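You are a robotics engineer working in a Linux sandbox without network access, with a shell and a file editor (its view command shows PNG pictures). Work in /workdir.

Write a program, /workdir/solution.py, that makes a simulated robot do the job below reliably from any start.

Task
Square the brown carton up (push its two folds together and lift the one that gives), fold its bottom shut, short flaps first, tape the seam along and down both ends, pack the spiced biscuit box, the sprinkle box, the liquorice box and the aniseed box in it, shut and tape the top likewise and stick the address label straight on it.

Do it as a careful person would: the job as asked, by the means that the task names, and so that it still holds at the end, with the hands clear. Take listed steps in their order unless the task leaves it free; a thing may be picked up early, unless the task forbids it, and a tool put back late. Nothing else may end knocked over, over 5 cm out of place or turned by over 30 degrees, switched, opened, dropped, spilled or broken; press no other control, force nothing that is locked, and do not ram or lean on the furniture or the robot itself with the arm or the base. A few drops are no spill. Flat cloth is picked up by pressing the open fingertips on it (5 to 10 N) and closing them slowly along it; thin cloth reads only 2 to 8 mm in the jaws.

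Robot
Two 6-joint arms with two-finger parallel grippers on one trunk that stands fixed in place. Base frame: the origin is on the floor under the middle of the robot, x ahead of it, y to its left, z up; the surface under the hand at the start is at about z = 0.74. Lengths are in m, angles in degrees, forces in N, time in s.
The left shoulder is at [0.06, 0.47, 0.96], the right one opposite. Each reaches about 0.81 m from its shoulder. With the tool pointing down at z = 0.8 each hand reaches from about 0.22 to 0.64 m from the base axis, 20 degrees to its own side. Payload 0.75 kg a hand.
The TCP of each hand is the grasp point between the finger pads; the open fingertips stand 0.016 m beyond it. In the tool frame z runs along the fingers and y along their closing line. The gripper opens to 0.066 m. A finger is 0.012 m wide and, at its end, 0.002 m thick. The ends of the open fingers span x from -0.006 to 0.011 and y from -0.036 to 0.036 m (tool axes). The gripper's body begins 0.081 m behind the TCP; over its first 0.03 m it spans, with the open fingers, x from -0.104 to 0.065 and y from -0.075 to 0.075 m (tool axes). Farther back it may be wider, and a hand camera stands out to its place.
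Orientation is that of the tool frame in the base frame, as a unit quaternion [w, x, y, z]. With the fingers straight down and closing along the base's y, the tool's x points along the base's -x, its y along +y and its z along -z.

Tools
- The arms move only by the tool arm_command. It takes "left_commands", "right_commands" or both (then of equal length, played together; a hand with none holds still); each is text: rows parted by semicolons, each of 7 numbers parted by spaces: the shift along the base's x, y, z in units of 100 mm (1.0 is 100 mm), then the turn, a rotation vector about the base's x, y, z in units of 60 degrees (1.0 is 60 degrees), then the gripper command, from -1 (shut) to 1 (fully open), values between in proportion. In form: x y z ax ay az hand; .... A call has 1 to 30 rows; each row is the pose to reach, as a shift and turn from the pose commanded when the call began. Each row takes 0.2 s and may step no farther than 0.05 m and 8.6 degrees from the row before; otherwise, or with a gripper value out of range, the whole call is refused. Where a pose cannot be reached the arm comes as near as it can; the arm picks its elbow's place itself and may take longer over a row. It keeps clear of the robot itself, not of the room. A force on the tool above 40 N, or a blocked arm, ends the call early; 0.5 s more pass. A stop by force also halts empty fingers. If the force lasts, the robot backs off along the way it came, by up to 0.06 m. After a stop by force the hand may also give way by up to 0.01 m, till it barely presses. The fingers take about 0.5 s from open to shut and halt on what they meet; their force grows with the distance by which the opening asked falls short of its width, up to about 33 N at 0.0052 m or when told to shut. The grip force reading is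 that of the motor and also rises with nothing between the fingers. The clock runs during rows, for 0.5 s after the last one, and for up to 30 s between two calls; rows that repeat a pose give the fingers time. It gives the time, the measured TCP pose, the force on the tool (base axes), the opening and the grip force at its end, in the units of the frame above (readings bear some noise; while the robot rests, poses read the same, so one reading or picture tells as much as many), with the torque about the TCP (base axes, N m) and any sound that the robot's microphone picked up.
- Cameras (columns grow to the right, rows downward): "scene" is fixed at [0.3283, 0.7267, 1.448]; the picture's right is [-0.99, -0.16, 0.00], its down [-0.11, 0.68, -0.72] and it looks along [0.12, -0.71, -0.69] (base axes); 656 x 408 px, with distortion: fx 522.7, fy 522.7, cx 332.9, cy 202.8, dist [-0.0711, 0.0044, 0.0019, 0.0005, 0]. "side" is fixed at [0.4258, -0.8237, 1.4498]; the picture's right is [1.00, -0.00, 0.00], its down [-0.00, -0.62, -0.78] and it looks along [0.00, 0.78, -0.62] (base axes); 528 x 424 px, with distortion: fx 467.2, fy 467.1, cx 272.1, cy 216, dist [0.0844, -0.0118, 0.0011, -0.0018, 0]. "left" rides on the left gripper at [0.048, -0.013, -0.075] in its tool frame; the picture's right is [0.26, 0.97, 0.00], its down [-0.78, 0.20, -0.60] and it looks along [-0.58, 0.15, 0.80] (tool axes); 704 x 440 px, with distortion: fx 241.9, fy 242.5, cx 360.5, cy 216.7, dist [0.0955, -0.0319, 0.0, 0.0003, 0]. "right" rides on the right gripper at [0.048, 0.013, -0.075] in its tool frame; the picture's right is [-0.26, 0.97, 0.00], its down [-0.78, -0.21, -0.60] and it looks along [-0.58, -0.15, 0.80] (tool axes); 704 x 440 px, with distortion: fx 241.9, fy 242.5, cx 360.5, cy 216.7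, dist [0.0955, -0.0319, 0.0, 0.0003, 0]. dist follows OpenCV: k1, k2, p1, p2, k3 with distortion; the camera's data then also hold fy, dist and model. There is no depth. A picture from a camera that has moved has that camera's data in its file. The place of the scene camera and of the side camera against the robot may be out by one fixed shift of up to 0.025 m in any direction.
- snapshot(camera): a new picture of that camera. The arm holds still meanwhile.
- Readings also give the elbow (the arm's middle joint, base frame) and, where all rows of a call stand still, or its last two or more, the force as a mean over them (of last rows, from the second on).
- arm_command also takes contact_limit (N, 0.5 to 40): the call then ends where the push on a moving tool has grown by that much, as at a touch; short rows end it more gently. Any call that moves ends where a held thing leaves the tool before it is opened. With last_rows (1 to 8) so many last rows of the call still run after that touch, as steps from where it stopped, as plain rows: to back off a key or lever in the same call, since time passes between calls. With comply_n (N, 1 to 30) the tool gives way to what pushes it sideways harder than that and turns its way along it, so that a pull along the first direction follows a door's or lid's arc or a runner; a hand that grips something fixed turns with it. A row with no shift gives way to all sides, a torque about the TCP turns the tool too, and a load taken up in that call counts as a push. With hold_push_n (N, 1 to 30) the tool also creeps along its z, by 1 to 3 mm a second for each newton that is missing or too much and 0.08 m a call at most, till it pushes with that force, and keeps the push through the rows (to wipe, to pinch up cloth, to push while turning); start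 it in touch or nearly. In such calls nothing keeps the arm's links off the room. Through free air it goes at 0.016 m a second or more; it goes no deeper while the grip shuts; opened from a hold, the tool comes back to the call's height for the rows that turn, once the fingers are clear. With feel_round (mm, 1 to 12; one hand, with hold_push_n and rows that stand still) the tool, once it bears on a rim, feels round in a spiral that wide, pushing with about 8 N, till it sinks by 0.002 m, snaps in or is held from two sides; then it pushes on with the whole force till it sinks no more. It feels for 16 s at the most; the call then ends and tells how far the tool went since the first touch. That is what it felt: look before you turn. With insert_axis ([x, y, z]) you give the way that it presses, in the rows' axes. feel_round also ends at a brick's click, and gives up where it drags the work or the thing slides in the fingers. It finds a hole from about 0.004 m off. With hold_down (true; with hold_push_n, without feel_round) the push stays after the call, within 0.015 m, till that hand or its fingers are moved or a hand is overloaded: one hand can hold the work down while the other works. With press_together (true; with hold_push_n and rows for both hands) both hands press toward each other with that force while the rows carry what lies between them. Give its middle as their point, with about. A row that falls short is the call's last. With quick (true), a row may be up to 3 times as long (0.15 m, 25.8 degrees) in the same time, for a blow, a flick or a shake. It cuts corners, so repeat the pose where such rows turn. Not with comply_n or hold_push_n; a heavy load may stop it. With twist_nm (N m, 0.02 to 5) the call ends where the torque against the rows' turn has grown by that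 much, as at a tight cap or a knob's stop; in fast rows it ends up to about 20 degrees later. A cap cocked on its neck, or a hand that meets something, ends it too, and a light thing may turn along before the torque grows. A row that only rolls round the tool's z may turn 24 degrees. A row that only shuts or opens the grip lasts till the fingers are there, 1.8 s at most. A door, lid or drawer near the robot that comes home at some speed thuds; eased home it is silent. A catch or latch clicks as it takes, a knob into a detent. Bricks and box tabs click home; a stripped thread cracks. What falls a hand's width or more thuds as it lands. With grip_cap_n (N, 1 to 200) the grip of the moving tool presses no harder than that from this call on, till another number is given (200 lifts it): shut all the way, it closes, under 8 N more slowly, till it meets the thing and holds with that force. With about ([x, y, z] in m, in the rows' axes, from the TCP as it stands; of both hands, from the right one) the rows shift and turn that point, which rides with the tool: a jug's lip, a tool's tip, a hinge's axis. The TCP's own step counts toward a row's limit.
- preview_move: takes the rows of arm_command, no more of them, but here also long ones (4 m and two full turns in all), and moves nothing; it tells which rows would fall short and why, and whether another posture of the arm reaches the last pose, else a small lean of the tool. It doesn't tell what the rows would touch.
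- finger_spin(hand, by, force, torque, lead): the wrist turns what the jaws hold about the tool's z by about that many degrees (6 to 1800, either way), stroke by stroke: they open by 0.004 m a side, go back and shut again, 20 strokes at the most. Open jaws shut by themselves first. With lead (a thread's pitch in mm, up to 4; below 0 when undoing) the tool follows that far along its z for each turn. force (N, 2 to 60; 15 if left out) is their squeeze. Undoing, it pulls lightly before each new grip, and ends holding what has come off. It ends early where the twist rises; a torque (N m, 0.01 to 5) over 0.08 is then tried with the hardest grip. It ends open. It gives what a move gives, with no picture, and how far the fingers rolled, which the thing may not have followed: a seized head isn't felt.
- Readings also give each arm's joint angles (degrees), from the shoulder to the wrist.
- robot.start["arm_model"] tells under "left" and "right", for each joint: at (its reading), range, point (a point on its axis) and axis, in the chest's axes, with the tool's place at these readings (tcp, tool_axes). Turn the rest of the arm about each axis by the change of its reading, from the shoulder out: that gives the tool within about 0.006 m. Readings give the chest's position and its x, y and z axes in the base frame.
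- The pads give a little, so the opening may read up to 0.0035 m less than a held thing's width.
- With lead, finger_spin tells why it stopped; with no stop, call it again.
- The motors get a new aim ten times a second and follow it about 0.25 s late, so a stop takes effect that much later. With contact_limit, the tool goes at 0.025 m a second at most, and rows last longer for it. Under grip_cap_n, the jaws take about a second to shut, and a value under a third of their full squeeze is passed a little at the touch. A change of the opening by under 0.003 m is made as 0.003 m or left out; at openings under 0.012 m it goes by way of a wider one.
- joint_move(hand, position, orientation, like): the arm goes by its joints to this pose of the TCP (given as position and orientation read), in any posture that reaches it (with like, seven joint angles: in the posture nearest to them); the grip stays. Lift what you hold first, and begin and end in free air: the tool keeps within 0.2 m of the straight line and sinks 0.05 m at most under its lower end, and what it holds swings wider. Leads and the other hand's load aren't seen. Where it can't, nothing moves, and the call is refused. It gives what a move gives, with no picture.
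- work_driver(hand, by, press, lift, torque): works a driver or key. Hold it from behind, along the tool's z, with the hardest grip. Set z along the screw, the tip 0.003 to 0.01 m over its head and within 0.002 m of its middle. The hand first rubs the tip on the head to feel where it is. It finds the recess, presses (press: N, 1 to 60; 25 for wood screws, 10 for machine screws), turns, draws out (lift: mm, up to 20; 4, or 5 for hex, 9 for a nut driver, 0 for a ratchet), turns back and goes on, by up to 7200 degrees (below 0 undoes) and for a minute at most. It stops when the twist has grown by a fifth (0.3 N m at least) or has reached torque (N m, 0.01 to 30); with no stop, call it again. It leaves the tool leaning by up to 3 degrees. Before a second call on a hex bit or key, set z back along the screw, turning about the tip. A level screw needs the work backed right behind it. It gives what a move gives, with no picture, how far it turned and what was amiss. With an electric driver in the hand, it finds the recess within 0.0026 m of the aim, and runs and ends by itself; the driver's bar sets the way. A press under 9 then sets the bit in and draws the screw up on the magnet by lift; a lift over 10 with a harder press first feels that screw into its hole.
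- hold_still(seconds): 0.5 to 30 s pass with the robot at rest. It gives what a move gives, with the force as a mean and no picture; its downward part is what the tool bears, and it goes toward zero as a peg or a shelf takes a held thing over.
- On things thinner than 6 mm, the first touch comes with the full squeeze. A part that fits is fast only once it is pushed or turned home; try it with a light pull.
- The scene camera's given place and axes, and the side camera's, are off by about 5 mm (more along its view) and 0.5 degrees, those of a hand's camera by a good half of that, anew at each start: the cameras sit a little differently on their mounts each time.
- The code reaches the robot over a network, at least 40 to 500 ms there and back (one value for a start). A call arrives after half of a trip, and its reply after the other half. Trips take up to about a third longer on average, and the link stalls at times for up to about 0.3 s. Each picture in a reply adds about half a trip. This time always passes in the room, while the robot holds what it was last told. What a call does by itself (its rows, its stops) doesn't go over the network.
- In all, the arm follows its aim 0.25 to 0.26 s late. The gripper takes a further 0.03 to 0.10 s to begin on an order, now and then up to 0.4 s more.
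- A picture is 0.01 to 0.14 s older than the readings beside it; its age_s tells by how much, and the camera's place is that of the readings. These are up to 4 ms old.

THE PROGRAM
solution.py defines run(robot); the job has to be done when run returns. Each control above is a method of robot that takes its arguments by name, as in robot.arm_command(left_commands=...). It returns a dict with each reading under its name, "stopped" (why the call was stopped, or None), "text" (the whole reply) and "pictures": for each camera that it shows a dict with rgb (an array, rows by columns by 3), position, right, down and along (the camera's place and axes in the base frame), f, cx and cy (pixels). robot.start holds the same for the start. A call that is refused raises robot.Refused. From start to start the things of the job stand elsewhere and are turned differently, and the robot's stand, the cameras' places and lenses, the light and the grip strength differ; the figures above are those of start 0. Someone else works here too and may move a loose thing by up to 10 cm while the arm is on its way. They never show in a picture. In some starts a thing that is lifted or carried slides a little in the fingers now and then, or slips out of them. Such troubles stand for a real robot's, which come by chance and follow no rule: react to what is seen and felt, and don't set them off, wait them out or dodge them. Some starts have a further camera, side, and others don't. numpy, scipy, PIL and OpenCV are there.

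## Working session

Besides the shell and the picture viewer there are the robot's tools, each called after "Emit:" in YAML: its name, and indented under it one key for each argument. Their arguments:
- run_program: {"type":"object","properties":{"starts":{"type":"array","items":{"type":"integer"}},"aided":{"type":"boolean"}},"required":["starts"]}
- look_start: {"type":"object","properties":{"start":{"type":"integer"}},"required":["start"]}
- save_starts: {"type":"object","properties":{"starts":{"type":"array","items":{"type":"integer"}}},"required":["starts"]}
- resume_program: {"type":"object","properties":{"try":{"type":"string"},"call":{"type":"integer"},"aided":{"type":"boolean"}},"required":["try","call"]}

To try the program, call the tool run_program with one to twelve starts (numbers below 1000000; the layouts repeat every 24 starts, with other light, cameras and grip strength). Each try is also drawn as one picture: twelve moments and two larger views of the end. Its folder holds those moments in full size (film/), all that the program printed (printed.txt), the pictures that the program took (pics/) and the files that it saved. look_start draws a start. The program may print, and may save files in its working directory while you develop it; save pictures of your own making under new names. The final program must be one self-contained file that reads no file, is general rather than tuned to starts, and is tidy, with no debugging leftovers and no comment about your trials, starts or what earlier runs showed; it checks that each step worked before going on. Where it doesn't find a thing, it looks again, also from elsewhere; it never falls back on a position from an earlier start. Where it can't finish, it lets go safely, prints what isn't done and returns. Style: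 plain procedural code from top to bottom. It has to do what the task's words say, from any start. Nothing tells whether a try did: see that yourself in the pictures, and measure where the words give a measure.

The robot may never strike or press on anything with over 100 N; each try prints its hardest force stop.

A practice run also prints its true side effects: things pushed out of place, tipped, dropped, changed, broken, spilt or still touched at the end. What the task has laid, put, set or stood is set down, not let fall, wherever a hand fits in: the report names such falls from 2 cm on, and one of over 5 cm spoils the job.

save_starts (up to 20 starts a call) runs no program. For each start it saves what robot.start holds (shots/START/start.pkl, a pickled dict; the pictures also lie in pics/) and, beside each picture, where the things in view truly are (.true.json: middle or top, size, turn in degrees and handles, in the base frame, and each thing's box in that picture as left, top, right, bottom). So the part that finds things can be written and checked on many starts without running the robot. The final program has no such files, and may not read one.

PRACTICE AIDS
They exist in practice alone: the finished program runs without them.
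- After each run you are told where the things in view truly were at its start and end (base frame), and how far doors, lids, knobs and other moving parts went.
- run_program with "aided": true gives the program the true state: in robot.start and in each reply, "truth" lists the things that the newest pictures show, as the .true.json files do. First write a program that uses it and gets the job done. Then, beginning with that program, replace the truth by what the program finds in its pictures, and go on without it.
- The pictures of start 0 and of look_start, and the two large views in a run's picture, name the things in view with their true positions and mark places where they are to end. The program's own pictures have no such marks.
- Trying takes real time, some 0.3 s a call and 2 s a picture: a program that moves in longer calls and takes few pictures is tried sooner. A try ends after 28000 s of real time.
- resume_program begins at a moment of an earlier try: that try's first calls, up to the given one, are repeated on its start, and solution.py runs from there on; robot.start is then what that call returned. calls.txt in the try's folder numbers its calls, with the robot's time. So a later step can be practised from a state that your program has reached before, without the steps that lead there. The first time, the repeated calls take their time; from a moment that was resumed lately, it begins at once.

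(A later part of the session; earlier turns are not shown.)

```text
truly, at the start (base frame, m): brown carton middle [0.443, -0.025, 0.742], turned -90.0 degrees; spiced biscuit box middle [0.308, 0.314, 0.76], turned -50.0 degrees; brown carton inside top [0.398, -0.026, 0.828], turned -90.0 degrees; sprinkle box middle [0.504, 0.273, 0.76], turned -170.0 degrees; liquorice box middle [0.554, 0.166, 0.755], turned -30.0 degrees; aniseed box middle [0.28, 0.123, 0.756], turned 32.0 degrees; address label middle [0.705, -0.366, 0.815], turned -78.0 degrees; brown carton left bottom flap middle [0.353, 0.009, 0.749], turned to 0.0 degrees (shut 90.0, open 0.0); brown carton left wall middle [0.442, 0.01, 0.749], turned to 2.0 degrees (shut 90.0, open 0.0); brown carton front bottom flap middle [0.349, -0.026, 0.742], turned to 0.0 degrees (shut 90.0, open 0.0); brown carton left top flap middle [0.532, 0.011, 0.749], turned to 0.0 degrees (shut 90.0, open 0.0); brown carton back bottom flap middle [0.35, -0.196, 0.752], turned to 0.0 degrees (shut 90.0, open 0.0); brown carton front top flap middle [0.537, -0.025, 0.742], turned to 0.0 degrees (shut 90.0, open 0.0); brown carton back wall middle [0.444, -0.195, 0.752], turned to 178.0 degrees (shut 90.0, open 0.0); brown carton back top flap middle [0.538, -0.194, 0.752], turned to 0.0 degrees (shut 90.0, open 0.0)
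truly, at the end (base frame, m): brown carton middle [0.465, -0.028, 0.792], turned -67.0 degrees; address label middle [0.342, -0.081, 0.845], turned 23.0 degrees; brown carton right top flap middle [0.415, -0.136, 0.834], turned to 97.1 degrees (shut 90.0, open 0.0); brown carton right wall middle [0.433, -0.176, 0.792], turned to 88.8 degrees (shut 90.0, open 0.0); brown carton back top flap middle [0.346, -0.082, 0.843], turned to 90.2 degrees (shut 90.0, open 0.0); blue tape gun middle [0.412, -0.386, 0.769], turned 0.0 degrees; brown carton back wall middle [0.306, -0.099, 0.792], turned to 91.2 degrees (shut 90.0, open 0.0); brown carton front top flap middle [0.425, -0.045, 0.843], turned to 90.2 degrees (shut 90.0, open 0.0); brown carton left wall middle [0.338, 0.049, 0.792], turned to 88.8 degrees (shut 90.0, open 0.0); brown carton left top flap middle [0.356, 0.009, 0.839], turned to 89.9 degrees (shut 90.0, open 0.0)
truly, parts that move: brown carton left bottom flap turns from 90 (shut) to 0 (open) degrees: 0 at the start, -0.1 to 104.7 on the way, 89.7 at the end; brown carton left wall turns from 90 (shut) to 0 (open) degrees: 2 at the start, 2 to 135 on the way, 88.8 at the end; brown carton front bottom flap turns from 90 (shut) to 0 (open) degrees: 0 at the start, -2.8 to 90.3 on the way, 90 at the end; brown carton left top flap turns from 90 (shut) to 0 (open) degrees: 0 at the start, 0 to 98.4 on the way, 89.9 at the end; brown carton back bottom flap turns from 90 (shut) to 0 (open) degrees: 0 at the start, -13.9 to 90.3 on the way, 90 at the end; brown carton front top flap turns from 90 (shut) to 0 (open) degrees: 0 at the start, -3.2 to 90.3 on the way, 90.2 at the end; brown carton back wall turns from 90 (shut) to 0 (open) degrees: 178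 at the start, 45 to 178 on the way, 91.2 at the end; brown carton back top flap turns from 90 (shut) to 0 (open) degrees: 0 at the start, -9.2 to 90.3 on the way, 90.2 at the end
all done

start 75: the program ran to its end; ended at 1253 s after 719 calls; force stops 0; side effects: none; picture: runs/143_start75/film.png
truly, at the start (base frame, m): brown carton middle [0.4, -0.06, 0.742], turned -88.0 degrees; spiced biscuit box middle [0.321, 0.332, 0.76], turned 136.0 degrees; brown carton inside top [0.355, -0.062, 0.828], turned -88.0 degrees; sprinkle box middle [0.588, 0.234, 0.76], turned -176.0 degrees; liquorice box middle [0.504, 0.333, 0.755], turned 80.0 degrees; aniseed box middle [0.418, 0.187, 0.756], turned 37.0 degrees; address label middle [0.663, -0.327, 0.815], turned -79.0 degrees; brown carton left bottom flap middle [0.308, -0.029, 0.749], turned to 0.0 degrees (shut 90.0, open 0.0); brown carton front bottom flap middle [0.306, -0.064, 0.742], turned to 0.0 degrees (shut 90.0, open 0.0); brown carton left wall middle [0.398, -0.025, 0.749], turned to 2.0 degrees (shut 90.0, open 0.0); brown carton back bottom flap middle [0.312, -0.234, 0.752], turned to 0.0 degrees (shut 90.0, open 0.0); brown carton left top flap middle [0.488, -0.022, 0.749], turned to 0.0 degrees (shut 90.0, open 0.0); brown carton back wall middle [0.406, -0.23, 0.752], turned to 178.0 degrees (shut 90.0, open 0.0); brown carton right bottom flap middle [0.318, -0.269, 0.745], turned to -0.0 degrees (shut 90.0, open 0.0); brown carton front top flap middle [0.493, -0.057, 0.742], turned to 0.0 degrees (shut 90.0, open 0.0); brown carton right wall middle [0.408, -0.265, 0.745], turned to 2.0 degrees (shut 90.0, open 0.0)
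truly, at the end (base frame, m): brown carton middle [0.469, -0.003, 0.792], turned -66.0 degrees; address label middle [0.347, -0.055, 0.845], turned 25.0 degrees; brown carton right top flap middle [0.422, -0.113, 0.835], turned to 95.4 degrees (shut 90.0, open 0.0); brown carton right wall middle [0.441, -0.152, 0.792], turned to 88.9 degrees (shut 90.0, open 0.0); brown carton back top flap middle [0.351, -0.06, 0.843], turned to 90.2 degrees (shut 90.0, open 0.0); blue tape gun middle [0.405, -0.454, 0.769], turned 5.0 degrees; brown carton back wall middle [0.312, -0.078, 0.792], turned to 91.1 degrees (shut 90.0, open 0.0); brown carton left wall middle [0.34, 0.07, 0.792], turned to 88.9 degrees (shut 90.0, open 0.0); brown carton left top flap middle [0.358, 0.031, 0.839], turned to 89.9 degrees (shut 90.0, open 0.0); brown carton front top flap middle [0.429, -0.021, 0.843], turned to 90.2 degrees (shut 90.0, open 0.0); label feeder middle [0.689, -0.322, 0.777], turned -79.0 degrees
truly, parts that move: brown carton left bottom flap turns from 90 (shut) to 0 (open) degrees: 0 at the start, 0 to 101.8 on the way, 89.7 at the end; brown carton front bottom flap turns from 90 (shut) to 0 (open) degrees: 0 at the start, -2.9 to 90.3 on the way, 90 at the end; brown carton left wall turns from 90 (shut) to 0 (open) degrees: 2 at the start, 2 to 135 on the way, 88.9 at the end; brown carton back bottom flap turns from 90 (shut) to 0 (open) degrees: 0 at the start, -13.6 to 90.3 on the way, 90 at the end; brown carton left top flap turns from 90 (shut) to 0 (open) degrees: 0 at the start, 0 to 99.3 on the way, 89.9 at the end; brown carton back wall turns from 90 (shut) to 0 (open) degrees: 178 at the start, 45 to 178 on the way, 91.1 at the end; brown carton right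 bottom flap turns from 90 (shut) to 0 (open) degrees: -0 at the start, -0 to 145.2 on the way, 89.7 at the end; brown carton front top flap turns from 90 (shut) to 0 (open) degrees: 0 at the start, -3.9 to 90.3 on the way, 90.2 at the end
all done

start 85: the program ran to its end; ended at 1713 s after 834 calls; force stops 0; side effects: none; picture: runs/143_start85/film.png
truly, at the start (base frame, m): brown carton middle [0.38, -0.07, 0.742], turned -80.0 degrees; spiced biscuit box middle [0.239, 0.242, 0.76], turned -103.0 degrees; brown carton inside top [0.336, -0.079, 0.828], turned -80.0 degrees; sprinkle box middle [0.375, 0.14, 0.76], turned -68.0 degrees; liquorice box middle [0.385, 0.295, 0.755], turned 22.0 degrees; aniseed box middle [0.539, 0.22, 0.756], turned 34.0 degrees; address label middle [0.627, -0.367, 0.815], turned -111.0 degrees; brown carton left bottom flap middle [0.285, -0.052, 0.749], turned to 0.0 degrees (shut 90.0, open 0.0); brown carton front bottom flap middle [0.288, -0.087, 0.742], turned to 0.0 degrees (shut 90.0, open 0.0); brown carton left wall middle [0.374, -0.036, 0.749], turned to 2.0 degrees (shut 90.0, open 0.0); brown carton back bottom flap middle [0.318, -0.254, 0.752], turned to 0.0 degrees (shut 90.0, open 0.0); brown carton back wall middle [0.411, -0.238, 0.752], turned to 178.0 degrees (shut 90.0, open 0.0); brown carton left top flap middle [0.462, -0.02, 0.749], turned to 0.0 degrees (shut 90.0, open 0.0); brown carton front top flap middle [0.472, -0.054, 0.742], turned to 0.0 degrees (shut 90.0, open 0.0); brown carton right bottom flap middle [0.328, -0.288, 0.745], turned to -0.0 degrees (shut 90.0, open 0.0); brown carton right wall middle [0.417, -0.272, 0.745], turned to 2.0 degrees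 (shut 90.0, open 0.0)
truly, at the end (base frame, m): brown carton middle [0.461, -0.015, 0.792], turned -63.0 degrees; address label middle [0.348, -0.078, 0.845], turned 27.0 degrees; brown carton right top flap middle [0.42, -0.127, 0.833], turned to 98.0 degrees (shut 90.0, open 0.0); brown carton back top flap middle [0.346, -0.078, 0.843], turned to 90.2 degrees (shut 90.0, open 0.0); brown carton right wall middle [0.44, -0.165, 0.792], turned to 88.8 degrees (shut 90.0, open 0.0); brown carton back wall middle [0.308, -0.098, 0.792], turned to 91.2 degrees (shut 90.0, open 0.0); blue tape gun middle [0.375, -0.46, 0.769], turned -27.0 degrees; brown carton front top flap middle [0.422, -0.035, 0.843], turned to 90.2 degrees (shut 90.0, open 0.0); brown carton left wall middle [0.328, 0.052, 0.792], turned to 88.8 degrees (shut 90.0, open 0.0); brown carton left top flap middle [0.349, 0.014, 0.839], turned to 89.9 degrees (shut 90.0, open 0.0); label feeder middle [0.651, -0.377, 0.777], turned -111.0 degrees
truly, parts that move: brown carton left bottom flap turns from 90 (shut) to 0 (open) degrees: 0 at the start, 0 to 101.7 on the way, 89.7 at the end; brown carton front bottom flap turns from 90 (shut) to 0 (open) degrees: 0 at the start, -2.9 to 90.3 on the way, 90 at the end; brown carton left wall turns from 90 (shut) to 0 (open) degrees: 2 at the start, 2 to 135 on the way, 88.8 at the end; brown carton back bottom flap turns from 90 (shut) to 0 (open) degrees: 0 at the start, -13.2 to 90.3 on the way, 90 at the end; brown carton back wall turns from 90 (shut) to 0 (open) degrees: 178 at the start, 45 to 178 on the way, 91.2 at the end; brown carton left top flap turns from 90 (shut) to 0 (open) degrees: 0 at the start, 0 to 99.1 on the way, 89.9 at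 the end; brown carton front top flap turns from 90 (shut) to 0 (open) degrees: 0 at the start, -4.9 to 90.3 on the way, 90.2 at the end; brown carton right bottom flap turns from 90 (shut) to 0 (open) degrees: -0 at the start, -0.1 to 143.8 on the way, 89.7 at the end
all done

start 89: the program ran to its end; ended at 1593 s after 951 calls; force stops 0; side effects: none; picture: runs/143_start89/film.png
truly, at the start (base frame, m): brown carton middle [0.462, -0.077, 0.742], turned -89.0 degrees; spiced biscuit box middle [0.634, 0.261, 0.76], turned 125.0 degrees; brown carton inside top [0.418, -0.078, 0.828], turned -89.0 degrees; sprinkle box middle [0.31, 0.336, 0.76], turned -88.0 degrees; liquorice box middle [0.403, 0.325, 0.755], turned 63.0 degrees; aniseed box middle [0.653, 0.092, 0.756], turned -172.0 degrees; address label middle [0.665, -0.37, 0.815], turned -90.0 degrees; brown carton left bottom flap middle [0.372, -0.043, 0.749], turned to 0.0 degrees (shut 90.0, open 0.0); brown carton front bottom flap middle [0.369, -0.079, 0.742], turned to 0.0 degrees (shut 90.0, open 0.0); brown carton left wall middle [0.462, -0.042, 0.749], turned to 2.0 degrees (shut 90.0, open 0.0); brown carton back bottom flap middle [0.371, -0.248, 0.752], turned to 0.0 degrees (shut 90.0, open 0.0); brown carton left top flap middle [0.552, -0.041, 0.749], turned to 0.0 degrees (shut 90.0, open 0.0); brown carton right bottom flap middle [0.375, -0.284, 0.745], turned to -0.0 degrees (shut 90.0, open 0.0); brown carton back wall middle [0.465, -0.247, 0.752], turned to 178.0 degrees (shut 90.0, open 0.0); brown carton front top flap middle [0.556, -0.076, 0.742], turned to 0.0 degrees (shut 90.0, open 0.0); brown carton right wall middle [0.465, -0.283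, 0.745], turned to 2.0 degrees (shut 90.0, open 0.0)
truly, at the end (base frame, m): brown carton middle [0.472, -0.025, 0.792], turned -68.0 degrees; address label middle [0.35, -0.071, 0.845], turned 21.0 degrees; brown carton right top flap middle [0.421, -0.132, 0.834], turned to 96.3 degrees (shut 90.0, open 0.0); brown carton right wall middle [0.437, -0.172, 0.792], turned to 88.9 degrees (shut 90.0, open 0.0); brown carton back top flap middle [0.352, -0.076, 0.843], turned to 90.2 degrees (shut 90.0, open 0.0); brown carton back wall middle [0.312, -0.092, 0.792], turned to 91.1 degrees (shut 90.0, open 0.0); brown carton front top flap middle [0.432, -0.041, 0.843], turned to 90.2 degrees (shut 90.0, open 0.0); blue tape gun middle [0.469, -0.432, 0.769], turned -10.0 degrees; brown carton left wall middle [0.347, 0.055, 0.792], turned to 88.9 degrees (shut 90.0, open 0.0); brown carton left top flap middle [0.364, 0.015, 0.839], turned to 89.9 degrees (shut 90.0, open 0.0)
truly, parts that move: brown carton left bottom flap turns from 90 (shut) to 0 (open) degrees: 0 at the start, 0 to 99.6 on the way, 89.7 at the end; brown carton front bottom flap turns from 90 (shut) to 0 (open) degrees: 0 at the start, -2.9 to 90.3 on the way, 90 at the end; brown carton left wall turns from 90 (shut) to 0 (open) degrees: 2 at the start, 2 to 135 on the way, 88.9 at the end; brown carton back bottom flap turns from 90 (shut) to 0 (open) degrees: 0 at the start, -13.8 to 90.3 on the way, 90.1 at the end; brown carton left top flap turns from 90 (shut) to 0 (open) degrees: 0 at the start, 0 to 94.6 on the way, 89.9 at the end; brown carton right bottom flap turns from 90 (shut) to 0 (open) degrees: -0 at the start, -0 to 143.9 on the way, 89.7 at the end; brown carton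 back wall turns from 90 (shut) to 0 (open) degrees: 178 at the start, 45 to 178 on the way, 91.1 at the end; brown carton front top flap turns from 90 (shut) to 0 (open) degrees: 0 at the start, -4.6 to 90.3 on the way, 90.2 at the end
all done

start 95: the program ran to its end; ended at 1554 s after 905 calls; force stops 0; side effects: none; picture: runs/143_start95/film.png
truly, at the start (base frame, m): brown carton middle [0.365, -0.104, 0.742], turned -101.0 degrees; spiced biscuit box middle [0.316, 0.098, 0.76], turned 169.0 degrees; brown carton inside top [0.321, -0.096, 0.828], turned -101.0 degrees; sprinkle box middle [0.349, 0.218, 0.76], turned 91.0 degrees; liquorice box middle [0.579, 0.062, 0.755], turned 67.0 degrees; aniseed box middle [0.458, 0.17, 0.756], turned 147.0 degrees; address label middle [0.565, -0.42, 0.815], turned -90.0 degrees; brown carton back wall middle [0.333, -0.271, 0.752], turned to 178.0 degrees (shut 90.0, open 0.0); brown carton back top flap middle [0.425, -0.289, 0.752], turned to 0.0 degrees (shut 90.0, open 0.0); brown carton back bottom flap middle [0.241, -0.254, 0.752], turned to 0.0 degrees (shut 90.0, open 0.0); brown carton front top flap middle [0.457, -0.122, 0.742], turned to 0.0 degrees (shut 90.0, open 0.0); brown carton left wall middle [0.371, -0.07, 0.749], turned to 2.0 degrees (shut 90.0, open 0.0); brown carton left top flap middle [0.46, -0.087, 0.749], turned to 0.0 degrees (shut 90.0, open 0.0); brown carton front bottom flap middle [0.273, -0.087, 0.742], turned to 0.0 degrees (shut 90.0, open 0.0); brown carton left bottom flap middle [0.283, -0.053, 0.749], turned to 0.0 degrees (shut 90.0, open 0.0); blue tape gun middle [0.359, -0.493, 0.769], turned -10.0 degrees
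truly, at the end (base frame, m): brown carton middle [0.46, -0.022, 0.792], turned -66.0 degrees; address label middle [0.34, -0.074, 0.845], turned 24.0 degrees; brown carton right top flap middle [0.413, -0.131, 0.834], turned to 96.7 degrees (shut 90.0, open 0.0); brown carton right wall middle [0.431, -0.17, 0.792], turned to 88.9 degrees (shut 90.0, open 0.0); brown carton back top flap middle [0.342, -0.078, 0.843], turned to 90.2 degrees (shut 90.0, open 0.0); brown carton back wall middle [0.303, -0.095, 0.792], turned to 91.1 degrees (shut 90.0, open 0.0); blue tape gun middle [0.36, -0.496, 0.769], turned -10.0 degrees; brown carton front top flap middle [0.421, -0.039, 0.843], turned to 90.2 degrees (shut 90.0, open 0.0); brown carton left wall middle [0.332, 0.053, 0.792], turned to 88.9 degrees (shut 90.0, open 0.0); brown carton left top flap middle [0.35, 0.014, 0.839], turned to 89.9 degrees (shut 90.0, open 0.0); label feeder middle [0.591, -0.42, 0.777], turned -90.0 degrees
truly, parts that move: brown carton back wall turns from 90 (shut) to 0 (open) degrees: 178 at the start, 45 to 178 on the way, 91.1 at the end; brown carton back top flap turns from 90 (shut) to 0 (open) degrees: 0 at the start, -8.8 to 90.3 on the way, 90.2 at the end; brown carton back bottom flap turns from 90 (shut) to 0 (open) degrees: 0 at the start, -12.8 to 90.3 on the way, 90 at the end; brown carton front top flap turns from 90 (shut) to 0 (open) degrees: 0 at the start, -4.1 to 90.3 on the way, 90.2 at the end; brown carton left wall turns from 90 (shut) to 0 (open) degrees: 2 at the start, 2 to 135 on the way, 88.9 at the end; brown carton left top flap turns from 90 (shut) to 0 (open) degrees: 0 at the start, 0 to 101.9 on the way, 89.9 at the end; brown carton front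 bottom flap turns from 90 (shut) to 0 (open) degrees: 0 at the start, -2.9 to 90.3 on the way, 90 at the end; brown carton left bottom flap turns from 90 (shut) to 0 (open) degrees: 0 at the start, -0.3 to 103.4 on the way, 89.7 at the end
all done

start 1020: the program ran to its end; ended at 730 s after 509 calls; force stops 5, the hardest at 42 N; side effects: none; picture: runs/143_start1020/film.png
truly, at the start (base frame, m): brown carton middle [0.286, -0.036, 0.742], turned -90.0 degrees; spiced biscuit box middle [0.284, 0.355, 0.76], turned -101.0 degrees; brown carton inside top [0.241, -0.036, 0.828], turned -90.0 degrees; sprinkle box middle [0.309, 0.18, 0.76], turned 111.0 degrees; liquorice box middle [0.524, 0.142, 0.755], turned -66.0 degrees; aniseed box middle [0.502, 0.004, 0.756], turned -58.0 degrees; address label middle [0.641, -0.363, 0.815], turned -111.0 degrees; brown carton front top flap middle [0.38, -0.037, 0.742], turned to 0.0 degrees (shut 90.0, open 0.0); brown carton left top flap middle [0.376, -0.001, 0.749], turned to 0.0 degrees (shut 90.0, open 0.0); brown carton back top flap middle [0.379, -0.206, 0.752], turned to 0.0 degrees (shut 90.0, open 0.0); brown carton left wall middle [0.286, -0.001, 0.749], turned to 2.0 degrees (shut 90.0, open 0.0); brown carton back wall middle [0.285, -0.206, 0.752], turned to 178.0 degrees (shut 90.0, open 0.0); brown carton right wall middle [0.285, -0.241, 0.745], turned to 2.0 degrees (shut 90.0, open 0.0); brown carton front bottom flap middle [0.192, -0.036, 0.742], turned to 0.0 degrees (shut 90.0, open 0.0); brown carton left bottom flap middle [0.196, -0.001, 0.749], turned to 0.0 degrees (shut 90.0, open 0.0); brown carton back bottom flap middle [0.192, -0.206, 0.752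], turned to 0.0 degrees (shut 90.0, open 0.0)
truly, at the end (base frame, m): brown carton middle [0.375, 0.076, 0.742], turned -97.0 degrees; spiced biscuit box middle [0.284, 0.355, 0.76], turned -101.0 degrees; brown carton inside top [0.331, 0.082, 0.828], turned -97.0 degrees; sprinkle box middle [0.429, 0.325, 0.76], turned 158.0 degrees; liquorice box middle [0.467, 0.427, 0.755], turned -6.0 degrees; aniseed box middle [0.545, 0.287, 0.756], turned 69.0 degrees; address label middle [0.641, -0.363, 0.815], turned -111.0 degrees; blue tape gun middle [0.35, -0.4, 0.769], turned -14.0 degrees; brown carton left bottom flap middle [0.29, 0.122, 0.749], turned to -0.3 degrees (shut 90.0, open 0.0); brown carton left wall middle [0.379, 0.111, 0.749], turned to 2.0 degrees (shut 90.0, open 0.0); brown carton right wall middle [0.35, -0.128, 0.745], turned to 2.0 degrees (shut 90.0, open 0.0); brown carton right top flap middle [0.439, -0.138, 0.745], turned to 0.0 degrees (shut 90.0, open 0.0); brown carton right bottom flap middle [0.261, -0.116, 0.745], turned to 0.2 degrees (shut 90.0, open 0.0); brown carton back wall middle [0.354, -0.092, 0.752], turned to 178.0 degrees (shut 90.0, open 0.0); brown carton front bottom flap middle [0.282, 0.088, 0.742], turned to 0.6 degrees (shut 90.0, open 0.0); brown carton back top flap middle [0.447, -0.104, 0.751], turned to 0.3 degrees (shut 90.0, open 0.0)
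truly, parts that move: brown carton front top flap turns from 90 (shut) to 0 (open) degrees: 0 at the start, 0 to 0.7 on the way, 0.2 at the end; brown carton left top flap turns from 90 (shut) to 0 (open) degrees: 0 at the start, -0.3 to 0.2 on the way, 0.2 at the end; brown carton back top flap turns from 90 (shut) to 0 (open) degrees: 0 at the start, -0.7 to 0.3 on the way, 0.3 at the end; brown carton left wall turns from 90 (shut) to 0 (open) degrees: 2 at the start, 2 to 13.2 on the way, 2 at the end; brown carton back wall turns from 90 (shut) to 0 (open) degrees: 178 at the start, 166.8 to 178 on the way, 178 at the end; brown carton right wall turns from 90 (shut) to 0 (open) degrees: 2 at the start, 2 to 13.2 on the way, 2 at the end; brown carton front bottom flap turns from 90 (shut) to 0 (open) degrees: 0 at the start, 0 to 0.6 on the way, 0.6 at the end; brown carton left bottom flap turns from 90 (shut) to 0 (open) degrees: 0 at the start, -0.3 to 0 on the way, -0.3 at the end
NOT DONE square the carton up
```

```bash
cd /workdir && for s in 1008 1016 1013 1010 1014 1018 73 75 85 89 95 1020; do echo "--- $s"; grep -i "trouble\|NOT DONE" runs/143_start$s/log.txt | cut -c1-160 | sort | uniq -c; done; cat src/sq.py
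```

```text
--- 1008
      1 446 Trouble: a move was cut short: stopped in row 6 (left hand): the held thing left the tool; the commanded pose is now the measured one
      1 504 Trouble: the left hand does not hold what it should
      1 532 Trouble: the aniseed box is not where it was
--- 1016
      1 149 Trouble: a move was cut short: stopped in row 15 (right hand): the arm was blocked; the commanded pose is now the measured one
      1 194 Trouble: a move was cut short: stopped in row 5 (right hand): the held thing left the tool; the commanded pose is now the measured one
      1 249 Trouble: a place is out of reach
--- 1013
      1 127 Trouble: the carton did not open
      1 428 Trouble: a move was cut short: stopped in row 6 (left hand): the force on the tool changed by as much as was asked; the commanded pose now lies on the row's
      1 456 Trouble: the spiced biscuit box is not where it was
--- 1010
--- 1014
      1 57 Trouble: the left hand does not hold what it should
      1 73 Trouble: the sprinkle box is not where it was
--- 1018
--- 73
--- 75
--- 85
--- 89
      1 304 Trouble: the tape gun does not bear on the carton
      1 45 Trouble: the left hand does not hold what it should
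      1 61 Trouble: the spiced biscuit box is not where it was
--- 95
      1 524 Trouble: the spiced biscuit box is not where it was
--- 1020
      1 129 Trouble: the carton did not open
      1 170 Trouble: the carton did not open
      1 207 Trouble: a move was cut short: stopped in row 2 (left hand): the force on the tool passed its limit at 41 N (the readings are from after the stop); the comm
      1 229 Trouble: a move was cut short: stopped in row 2 (left hand): the force on the tool passed its limit at 40 N (the readings are from after the stop); the comm
      1 272 Trouble: the carton did not open
      1 289 Trouble: a move was cut short: stopped in row 7 (left hand): the force on the tool passed its limit at 42 N (the readings are from after the stop); the comm
      1 328 Trouble: a move was cut short: stopped in row 2 (left hand): the force on the tool passed its limit at 40 N (the readings are from after the stop); the comm
      1 371 Trouble: the carton did not open
      1 430 Trouble: the carton did not open
      1 447 Trouble: a move was cut short: stopped in row 7 (left hand): the force on the tool passed its limit at 40 N (the readings are from after the stop); the comm
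      1 503 NOT DONE square the carton up
      1 503 Trouble: the carton did not open


# Squaring the carton up

CORNER = {'left': np.array([-0.003, 0, 0.016]), 'right': np.array([0.008, 0, 0.016])}


def pusher(h, y, z, lean):
    """A hand leaning outward with a corner of its fingertips at (y, z) of the lying carton."""
    a = np.radians(lean)
    M = frame([0, MIRROR[h] * np.sin(a), -np.cos(a)], x=[0, 1, 0])
    return pose(np.array([0, y, z]) - M @ CORNER[h], M)


def on_arc(C, angle, squeeze=0.003, down=0.0):
    """Both hands on the two folds while the short walls stand at an angle."""
    t = np.radians(angle)
    left, right = np.interp(angle, [25, 60, 100], [15, 32, 53]), np.interp(angle, [25, 55, 100, 135, 150], [20, 5, -30, -32, -22])
    face, past = np.radians(13 - right), 0.012
    y = -LONG / 2 - SHORT * np.cos(t) - 0.003 * np.sin(t) - past * np.sin(face) + squeeze
    z = 0.005 + SHORT * np.sin(t) - past * np.cos(face) - down
    up = np.interp(angle, [30, 54], [0, 0.005])
    return {'left': C @ pusher('left', LONG / 2 + CARD * np.sin(t) - up * np.cos(t) - squeeze, 0.011 * np.sin(np.radians(left)) + up, left),
            'right': C @ pusher('right', y, z, right)}


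def push_folds(C, height):
    """Pushes the folds together and lifts the upper one. True once the carton has opened."""
    across = C[:3, 1]
    start = {'left': C @ pusher('left', LONG / 2 + 0.008, 0.006, 15), 'right': C @ pusher('right', -LONG / 2 - SHORT - 0.012, height, 20)}
    travel({h: shifted(T, 0.1 * UP) for h, T in start.items()}, 0.88)
    settle({h: shifted(T, 0.1 * UP) for h, T in start.items()}, 0.006)
    go({h: shifted(T, 0.02 * UP) for h, T in start.items()})
    check_carton()
    go(dict(start, left_grip=0.05, right_grip=0.05, step=0.006), rest=1)
    settle(start, 0.001, 3)
    lift, wanted, friction, flat, before = 0.0, 13, [], None, None
    for _ in range(60):
        tips = {h: at(inv(C), at(tool(h), CORNER[h])) for h in HANDS}
        span, push = np.linalg.norm((tips['left'] - tips['right'])[1:]), -force('right') @ across
        if span > LONG + SHORT + 0.004:
            friction = friction[-1:] + [np.clip(push, 0, 8)]
        push -= np.mean(friction or [3])
        if span < LONG + SHORT - 0.008 and lift < 0.04:
            return False
        if flat is None and push > 4 and span < LONG + SHORT + 0.004 and before - span < 0.0007:
            flat = span
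        before = span
        if flat and lift > 0.05 and span < flat - 0.005:
            return True
        if flat and (push > 8 or lift < 0.02) and lift < 0.07:
            lift += 0.005 if lift < 0.02 else 0.008
        if lift > 0.07:
            wanted = np.clip(wanted + 0.3, 17, 26)
        station = steer({'left': C @ pusher('left', 0, 0, 15), 'right': C @ pusher('right', 0, height + lift, 20)},
                        free=across, limit=0.008 if flat else 0.002)
        station['left'][2, 3] = S['aim']['left'][2, 3] + np.clip((force('left')[2] - 7) / 2500, -0.0015, 0.0015)
        station['left'][:3, 3] -= across * np.clip(tips['left'][1] - LONG / 2, 0, 0.003) * (force('left') @ across < max(wanted + 3, 22))
        station['right'][:3, 3] += across * np.clip((wanted - push) / 2000, -0.001, 0.002 + lift / 30)
        if not go(station, rest=1, may_stop=True):
            return False
        show('%.0f %.1f %.0f' % (lift * 1000, span * 1000, push), 1)
    return False


def drag(C, goal):
    """Slides the flat carton to a goal under the fingertips of both hands."""
    def pressing(F, heights):
        return {h: F @ pose([-0.02, y, z] - leaning(h, lean[h]) @ [0.008, 0, 0.016], leaning(h, lean[h]))
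                for h, y, z in zip(HANDS, (0.06, -0.19), heights)}

    lean = {'left': np.interp(C[1, 3], [-0.1, 0], [45, 25]), 'right': np.interp(C[1, 3], [0.05, 0.14], [15, 25])}
    way, heights = [between(C, goal, s) for s in np.linspace(0, 1, 2 + int(apart(C, goal) / 0.035))], np.array([0.002, 0.007])
    travel(pressing(C, (0.04, 0.04)), 0.86, {h: [pressing(F, heights)[h] for F in way] for h in HANDS}, left_grip=0.05, right_grip=0.05)
    check_carton()
    expect(goal, 2, STRAIGHT, STRAIGHT)
    go(pressing(C, heights), step=0.007, rest=1)
    for F in [C] + way:
        heights -= np.clip([(15 - force(h)[2]) / 4000 for h in HANDS], -0.003, 0.003)
        go(pressing(F, heights), step=0.012, turn=3, rest=1)
    dprint('dragged %s' % mm(heights))
    go({h: tool(h) for h in HANDS}, pressing(goal, (0.04, 0.04)), step=0.015)


def open_out(C, angle):
    """With both hands on the folds, raises the walls from an angle and bends them well past square so that they stay."""
    D, half = station('open'), max(angle, 55)
    expect(D, 85, STRAIGHT, STRAIGHT)
    go(*[on_arc(C, a, 0.008 if a == angle else 0.005) for a in np.arange(angle, half + 1, 8)], step=0.006)
    dprint('half')
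    go(*[on_arc(between(C, D, s), half, 0.005) for s in np.linspace(0, 1, 5)], step=0.012, turn=3)
    go(*[on_arc(D, a) for a in np.arange(half + 5, 101, 8)], step=0.008)
    go({'right': on_arc(D, 103, 0.003, 0.005)['right']}, step=0.008, rest=2)
    dprint('103')
    left = S['aim']['left']
    go({'left': shifted(left, [0, 0.03, 0.005]), 'step': 0.005},
       {'left': shifted(left, [0, 0.09, 0.15])}, {'left': shifted(left, [0, 0.25, 0.25])})
    go(*[{'right': on_arc(D, a, 0, 0.003)['right']} for a in (112, 120, 126, 132, 137, 141)], step=0.008, rest=2, may_stop=True)
    dprint('142')
    go(*[{'right': on_arc(D, a, 0, 0.003)['right']} for a in range(135, 78, -8)], step=0.012)
    go({'right': shifted(S['aim']['right'], [0, -0.04, 0.06])})


def square_up():
    """Drags the flat carton to where both hands reach its folds, and opens it to a tube."""
    C, angle, _ = watch()
    if angle > 70:
        return True
    if angle > 15:
        travel({h: backed(T, 0.03) for h, T in on_arc(C, angle, -0.025).items()}, headroom(), left_grip=0.05, right_grip=0.05)
        go(on_arc(C, angle, -0.025), on_arc(C, angle, 0), step=0.008)
        open_out(C, angle)
    elif apart(C, station('flat')) > 0.03:
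        drag(C, station('flat'))
    elif push_folds(C, 0.008):
        open_out(C, 30)
    else:
        raise RuntimeError('the carton did not open')
    return False
```

```bash
cd /workdir && awk '/== 5 /{f=1} f' runs/143_start1020/log.txt | cut -c1-220 | head -150
```

```text
77 == 5 square the carton up t=148
82   watch q0.82 lying [283 -33] y-0 a5 [ 0  8  1 -5] ERR -0 5 y0.5 | C[286 -36 742] y-90 t0 w2 L0 R-0~ F0~ B0~ F[ 5 -2  1][5 0 1]
87   bare [0. 0. 0. 0.] | C[286 -36 742] y-90 t0 w2 L0 R-0 F0 B0 F[1 0 2][1 1 2]
94   dragged -2 10 | C[365 34 742] y-90 t0 w2 L0 R-0 F0 B0 F[-9  2 19][-8 -8 12]
100   watch q0.80 lying [361 40] y-0 a4 [ 2  1 -2  7] ERR -4 9 y0.9 | C[366 34 742] y-90 t0 w2 L0~ R-0 F0~ B0~ F[ 0 -1 -3][ 0 -1 -3]
107   bare [0.031 0.    0.    0.   ] | C[366 34 742] y-90 t0 w2 L0 R-0~ F0~ B0 F[ 1 -1  2][1 0 2]
112    . 0 432.7 0 w 2 F[-12  16  25][-2 -1  0]
113    . 0 429.4 -0 w 2 F[-12  16  24][ 0 -1  1]
114    . 0 426.0 -0 w 2 F[-11  16  21][-1  0  2]
115    . 0 424.9 -0 w 2 F[-3  3  2][-3 -3  2]
116    . 0 407.9 2 w 2 F[-3  4  8][-3 -4  1]
117    . 0 405.3 3 w 2 F[-3  4  9][-4 -4  2]
118    . 0 404.8 3 w 2 F[-1  5  9][-3 -4  3]
119    . 0 404.9 4 w 2 F[4 0 4][-3 -5  1]
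120    . 5 404.6 5 w 2 F[2 1 7][ 2 -3 -4]
121    . 10 404.8 3 w 2 F[0 2 8][ 1 -5 -5]
122    . 15 404.4 4 w 2 F[1 2 7][ 0 -5 -4]
123    . 20 404.0 4 w 2 F[4 3 7][ 0 -5 -4]
124    . 20 404.0 5 w 2 F[1 4 8][ 0 -5 -4]
125    . 20 404.1 5 w 2 F[2 4 5][-1 -7 -3]
126    . 20 403.8 6 w 2 F[2 6 7][ 0 -8 -2]
127    . 20 403.6 7 w 6 F[3 6 7][-1 -9  0]
128    . 28 403.2 8 w 10 F[3 6 8][ 2 -9 -4]
129    . 36 402.2 9 w 12 F[ 0 10  8][  0 -10  -4]
129 Trouble: the carton did not open
140   watch q0.92 lying [353 60] y-2 a2 [ 7 -1 -9  5] ERR -5 -1 y0.5 | C[359 64 742] y-92 t0 w2 L-0 R-0~ F1~ B0~ F[-5  1 -1][-6  0 -1]
149   bare [0. 0. 0. 0.] | C[359 64 742] y-92 t0 w2 L-0 R0 F1~ B0~ F[ 1 -1  1][0 0 3]
154    . 0 429.2 0 w 2 F[1 3 6][-4 -2  2]
155    . 0 427.2 1 w 2 F[2 5 9][-4 -2  2]
156    . 0 425.9 0 w 2 F[ 6  4 10][-1 -1  2]
157    . 0 422.6 -0 w 2 F[4 5 6][-3 -3  1]
158    . 0 418.3 1 w 2 F[-2  4  8][-3 -4  2]
159    . 0 405.6 2 w 2 F[-2  5  7][-2 -6  2]
160    . 0 405.4 4 w 2 F[-3  6 10][-4 -6  3]
161    . 0 404.6 4 w 2 F[-4  6  9][-2 -6  2]
162    . 0 405.1 4 w 2 F[-4  5  7][-2 -5  1]
163    . 0 404.8 3 w 2 F[-4  6  7][-3 -6  3]
164    . 5 404.5 4 w 2 F[-3  6  8][ 0 -6 -3]
165    . 10 404.5 3 w 2 F[2 3 6][ 1 -5 -4]
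166    . 15 403.9 3 w 2 F[ 0  7 10][ 1 -6 -4]
167    . 20 403.8 4 w 2 F[4 4 5][ 0 -6 -4]
168    . 20 403.4 4 w 5 F[3 6 8][-1 -9 -5]
169    . 20 403.2 7 w 8 F[2 8 8][ -1 -10  -3]
170    . 28 402.8 8 w 10 F[ 0 12  9][  0 -12  -3]
170 Trouble: the carton did not open
181   watch q0.89 lying [351 79] y-3 a2 [ 7  0 -9  3] ERR -4 -0 y-0.0 | C[356 82 742] y-92 t0 w2 L-0 R0~ F0~ B0~ F[-5  2 -2][-5 -1 -1]
186   bare [0. 0. 0. 0.] | C[356 82 742] y-92 t0 w2 L-0 R0 F0 B0 F[ 0 -1  2][1 1 2]
191   dragged 7 6 | C[383 58 742] y-92 t0 w2 L-0 R0 F0 B0 F[-6 11 18][-7 -2 12]
197   watch q0.86 lying [378 54] y-2 a1 [ 6 -3 -9  7] ERR -4 -1 y0.4 | C[383 58 742] y-92 t0 w2 L-0 R0~ F0~ B0~ F[ 0  0 -2][ 0  1 -3]
204   bare [0. 0. 0. 0.] | C[383 58 742] y-92 t0 w2 L-0 R0 F0 B0~ F[0 0 1][2 0 1]
207   STOP stopped in row 2 (left hand): the force on the tool passed its limit at 41 N (the readings are from after the 
207 Trouble: a move was cut short: stopped in row 2 (left hand): the force on the tool passed its limit at 41 N (the readings are from after the stop); the commanded pose is now the measured one
218   watch q0.89 lying [378 54] y-3 a2 [ 3 -1 -8  6] ERR -4 -1 y0.2 | C[383 58 742] y-92 t0 w2 L-0 R0~ F0~ B0~ F[-4  1 -1][-6 -1 -3]
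226   bare [0. 0. 0. 0.] | C[383 58 742] y-92 t0 w2 L-0 R0 F0~ B0~ F[ 1 -1  2][0 1 2]
229   STOP stopped in row 2 (left hand): the force on the tool passed its limit at 40 N (the readings are from after the 
229 Trouble: a move was cut short: stopped in row 2 (left hand): the force on the tool passed its limit at 40 N (the readings are from after the stop); the commanded pose is now the measured one
240   watch q0.89 lying [378 54] y-3 a2 [ 6 -2 -9  7] ERR -4 -1 y0.3 | C[383 58 742] y-92 t0 w2 L-0 R0~ F0~ B0~ F[-5  2 -1][-6 -1 -2]
248   bare [0. 0. 0. 0.] | C[383 58 742] y-92 t0 w2 L-0 R0 F0~ B0~ F[ 1 -1  1][1 0 2]
253    . 0 429.8 0 w 2 F[-14  12  25][-1  0 -1]
254    . 0 429.6 0 w 2 F[-11  12  20][-2 -1  0]
255    . 0 426.3 0 w 2 F[-10  12  18][-4 -2  2]
256    . 0 424.5 0 w 2 F[-5  7  7][-3 -3  2]
257    . 0 421.1 1 w 2 F[-6 10  9][-3 -2  2]
258    . 0 417.3 -0 w 2 F[-2  8  7][-3 -3  2]
259    . 0 413.6 1 w 2 F[-4  6  7][-2 -3  2]
260    . 0 405.0 1 w 2 F[-3  5  8][-4 -4  2]
261    . 0 404.7 1 w 2 F[-2  8  9][ 1 -5  2]
262    . 0 404.5 2 w 2 F[-4  8  6][ 0 -6  2]
263    . 0 404.4 3 w 2 F[0 6 6][-2 -7  3]
264    . 0 404.4 4 w 2 F[1 6 7][-1 -7  2]
265    . 5 403.9 5 w 2 F[2 6 8][ 1 -7 -4]
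266    . 10 404.0 4 w 2 F[3 4 7][-1 -8 -4]
267    . 15 403.7 5 w 3 F[4 5 6][ 0 -9 -4]
268    . 20 403.7 6 w 4 F[4 6 7][ 0 -8 -3]
269    . 20 403.7 5 w 8 F[0 9 8][  0 -11  -3]
270    . 20 402.8 8 w 8 F[3 8 7][ -2 -11  -3]
271    . 28 402.5 9 w 10 F[4 7 7][ -1 -11  -4]
272    . 36 402.1 8 w 13 F[4 7 6][ -1 -12  -2]
272 Trouble: the carton did not open
283   watch q0.90 lying [369 78] y-6 a2 [ 6  0 -8  3] ERR -5 -1 y0.4 | C[375 82 742] y-95 t0 w2 L-0 R0~ F0 B0~ F[-5  2 -1][-5 -1 -2]
288   bare [0. 0. 0. 0.] | C[375 82 742] y-95 t0 w2 L-0 R0 F0 B0 F[ 1 -1  1][1 2 2]
289   STOP stopped in row 7 (left hand): the force on the tool passed its limit at 42 N (the readings are from after the 
289 Trouble: a move was cut short: stopped in row 7 (left hand): the force on the tool passed its limit at 42 N (the readings are from after the stop); the commanded pose is now the measured one
300   watch q0.92 lying [374 74] y-6 a2 [ 8 -1 -7  6] ERR -2 -1 y0.1 | C[377 78 742] y-95 t0 w2 L-0 R0~ F0~ B0~ F[-6  2 -1][-5  0 -2]
305   bare [0. 0. 0. 0.] | C[377 78 742] y-95 t0 w2 L-0 R0 F0 B0 F[2 0 2][0 1 2]
310   dragged 1 -2 | C[382 59 742] y-92 t0 w2 L-0 R0 F0 B0 F[-2 10 13][ 0  4 10]
316   watch q0.92 lying [378 55] y-2 a2 [  7  -3 -10   6] ERR -3 -1 y0.5 | C[382 59 742] y-92 t0 w2 L-0 R0~ F0~ B0~ F[-1 -1 -3][ 0  0 -3]
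324   bare [0. 0. 0. 0.] | C[382 59 742] y-92 t0 w2 L-0 R0 F0~ B0~ F[1 0 2][1 1 1]
328   STOP stopped in row 2 (left hand): the force on the tool passed its limit at 40 N (the readings are from after the 
328 Trouble: a move was cut short: stopped in row 2 (left hand): the force on the tool passed its limit at 40 N (the readings are from after the stop); the commanded pose is now the measured one
339   watch q0.93 lying [377 55] y-2 a2 [ 7 -1 -9  5] ERR -3 -1 y0.4 | C[382 59 742] y-92 t0 w2 L-0 R0~ F0~ B0~ F[-5  1 -1][-6  0 -1]
347   bare [0. 0. 0. 0.] | C[382 59 742] y-92 t0 w2 L-0 R0 F0~ B0~ F[ 1 -1  2][1 0 3]
352    . 0 428.8 0 w 2 F[-10   9  21][-1 -2  2]
353    . 0 426.2 1 w 2 F[-7  8 19][-3 -3  1]
354    . 0 424.7 1 w 2 F[-6  9 15][-5 -3  2]
355    . 0 421.9 -0 w 2 F[-2  2  3][-3 -1  2]
356    . 0 411.2 -1 w 2 F[-2  3 10][-3 -2  2]
357    . 0 408.9 -1 w 2 F[ 2 -1  7][-3 -2  1]
358    . 0 406.6 -1 w 2 F[ 4 -3  8][-4 -4  2]
359    . 0 405.0 1 w 2 F[2 0 7][-4 -5  2]
360    . 0 404.7 3 w 2 F[0 3 9][ 0 -3  2]
361    . 0 404.5 0 w 2 F[3 0 5][-2 -4  1]
362    . 0 404.8 2 w 2 F[3 1 8][-4 -6  3]
363    . 0 404.9 3 w 2 F[1 2 6][-2 -6  2]
364    . 0 404.6 3 w 2 F[-2  5  8][-3 -7  2]
365    . 5 404.7 4 w 2 F[-3  6  8][-1 -5 -4]
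366    . 10 404.8 2 w 2 F[-2  6  8][-1 -7 -5]
367    . 15 404.3 4 w 2 F[-2  8  6][ 2 -7 -3]
368    . 20 403.9 4 w 8 F[-1 10  8][ 3 -8 -4]
369    . 20 402.7 5 w 8 F[ 0 11  8][  2 -10  -4]
370    . 20 402.6 6 w 8 F[ 3 10  8][  2 -11  -4]
371    . 28 402.3 8 w 10 F[ 4 10  7][  0 -14  -3]
371 Trouble: the carton did not open
382   watch q0.89 lying [370 82] y-5 a2 [ 7  0 -9  2] ERR -5 -1 y0.6 | C[376 86 742] y-95 t0 w2 L-0 R0~ F0 B0~ F[-5  2 -1][-6  0 -2]
387   bare [0. 0. 0. 0.] | C[376 86 742] y-95 t0 w2 L-0 R0 F0 B-0 F[0 0 2][0 0 3]
392   dragged 10 -1 | C[388 58 742] y-92 t0 w2 L-0 R0 F0 B-0 F[-3  9 17][2 6 6]
398   watch q0.90 lying [383 53] y-2 a2 [-6 -3 -8  7] ERR -4 0 y1.2 | C[388 56 742] y-92 t0 w2 L-0 R0~ F0~ B-0~ F[ 0  0 -2][ 0  1 -2]
406   bare [0. 0. 0. 0.] | C[388 56 742] y-92 t0 w2 L-0 R0 F0~ B-0~ F[0 0 2][1 0 1]
411    . 0 427.4 -1 w 2 F[-12   8  22][-3 -2 -2]
412    . 0 427.2 1 w 2 F[-12  10  22][-2 -1  1]
413    . 0 425.0 -0 w 2 F[-7  8 18][-2 -2  3]
414    . 0 422.6 0 w 2 F[0 1 2][-3 -2  2]
415    . 0 414.5 0 w 2 F[-4  4  8][-3 -3  2]
416    . 0 413.8 1 w 2 F[-2  4  6][-4 -3  2]
417    . 0 411.9 1 w 2 F[0 4 8][-4 -2  2]
418    . 0 409.8 -0 w 2 F[2 2 6][-3 -2  2]
419    . 0 408.6 0 w 2 F[ 7 -1  5][-2 -1  2]
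420    . 0 406.5 -1 w 2 F[ 2  0 11][-4 -4  3]
421    . 0 404.9 2 w 2 F[3 1 7][-2 -5  2]
422    . 0 404.8 3 w 2 F[1 4 6][-4 -5  2]
423    . 0 404.9 3 w 2 F[-4  6 10][-4 -6  2]
424    . 5 404.7 4 w 2 F[-3  6  7][ 1 -4 -3]
425    . 10 404.4 2 w 2 F[-2  8  9][ 3 -6 -3]
426    . 15 404.2 4 w 2 F[-2  9  8][ 3 -6 -3]
427    . 20 403.8 4 w 4 F[-4 10  8][ 2 -9 -4]
428    . 20 403.7 6 w 6 F[-3 11  8][  0 -10  -4]
429    . 28 403.1 8 w 9 F[-4 13  7][  0 -11  -5]
430    . 36 402.5 9 w 12 F[ 0 15 10][  0 -13  -3]
430 Trouble: the carton did not open
441   watch q0.91 lying [385 74] y-1 a3 [-11   0  -9   1] ERR -5 -1 y0.7 | C[391 78 742] y-91 t0 w2 L-0 R0~ F1~ B0~ F[-6  2 -1][-6  0 -2]
446   bare [0. 0. 0. 0.] | C[391 78 742] y-91 t0 w2 L-0 R0 F1 B0 F[1 0 2][0 1 2]
447   STOP stopped in row 7 (left hand): the force on the tool passed its limit at 40 N (the readings are from after the 
447 Trouble: a move was cut short: stopped in row 7 (left hand): the force on the tool passed its limit at 40 N (the readings are from after the stop); the commanded pose is now the measured one
458   watch q0.89 lying [392 72] y-2 a2 [ 7 -1 -9  6] ERR -5 -1 y0.6 | C[398 76 742] y-92 t0 w2 L-0 R0~ F0~ B0~ F[-5  0 -2][-5  1 -2]
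463   bare [0. 0. 0. 0.] | C[398 76 742] y-92 t0 w2 L-0 R0 F0 B0 F[ 1 -1  2][1 0 2]
468   dragged -2 -3 | C[390 57 742] y-91 t0 w2 L-0 R0 F0 B0 F[5 4 9][4 5 5]
474   watch q0.91 lying [384 52] y-2 a2 [ 7 -1 -9  8] ERR -3 -0 y0.2 | C[389 56 742] y-91 t0 w2 L-0 R0~ F0~ B0~ F[ 0 -1 -3][ 0  1 -3]
482   bare [0. 0. 0. 0.] | C[389 56 742] y-91 t0 w2 L-0 R0 F0~ B0~ F[0 0 2][2 1 3]
487    . 0 427.8 -0 w 2 F[-17  14  27][-2 -1 -2]
488    . 0 426.9 1 w 2 F[-16  15  25][-3 -2 -2]
```

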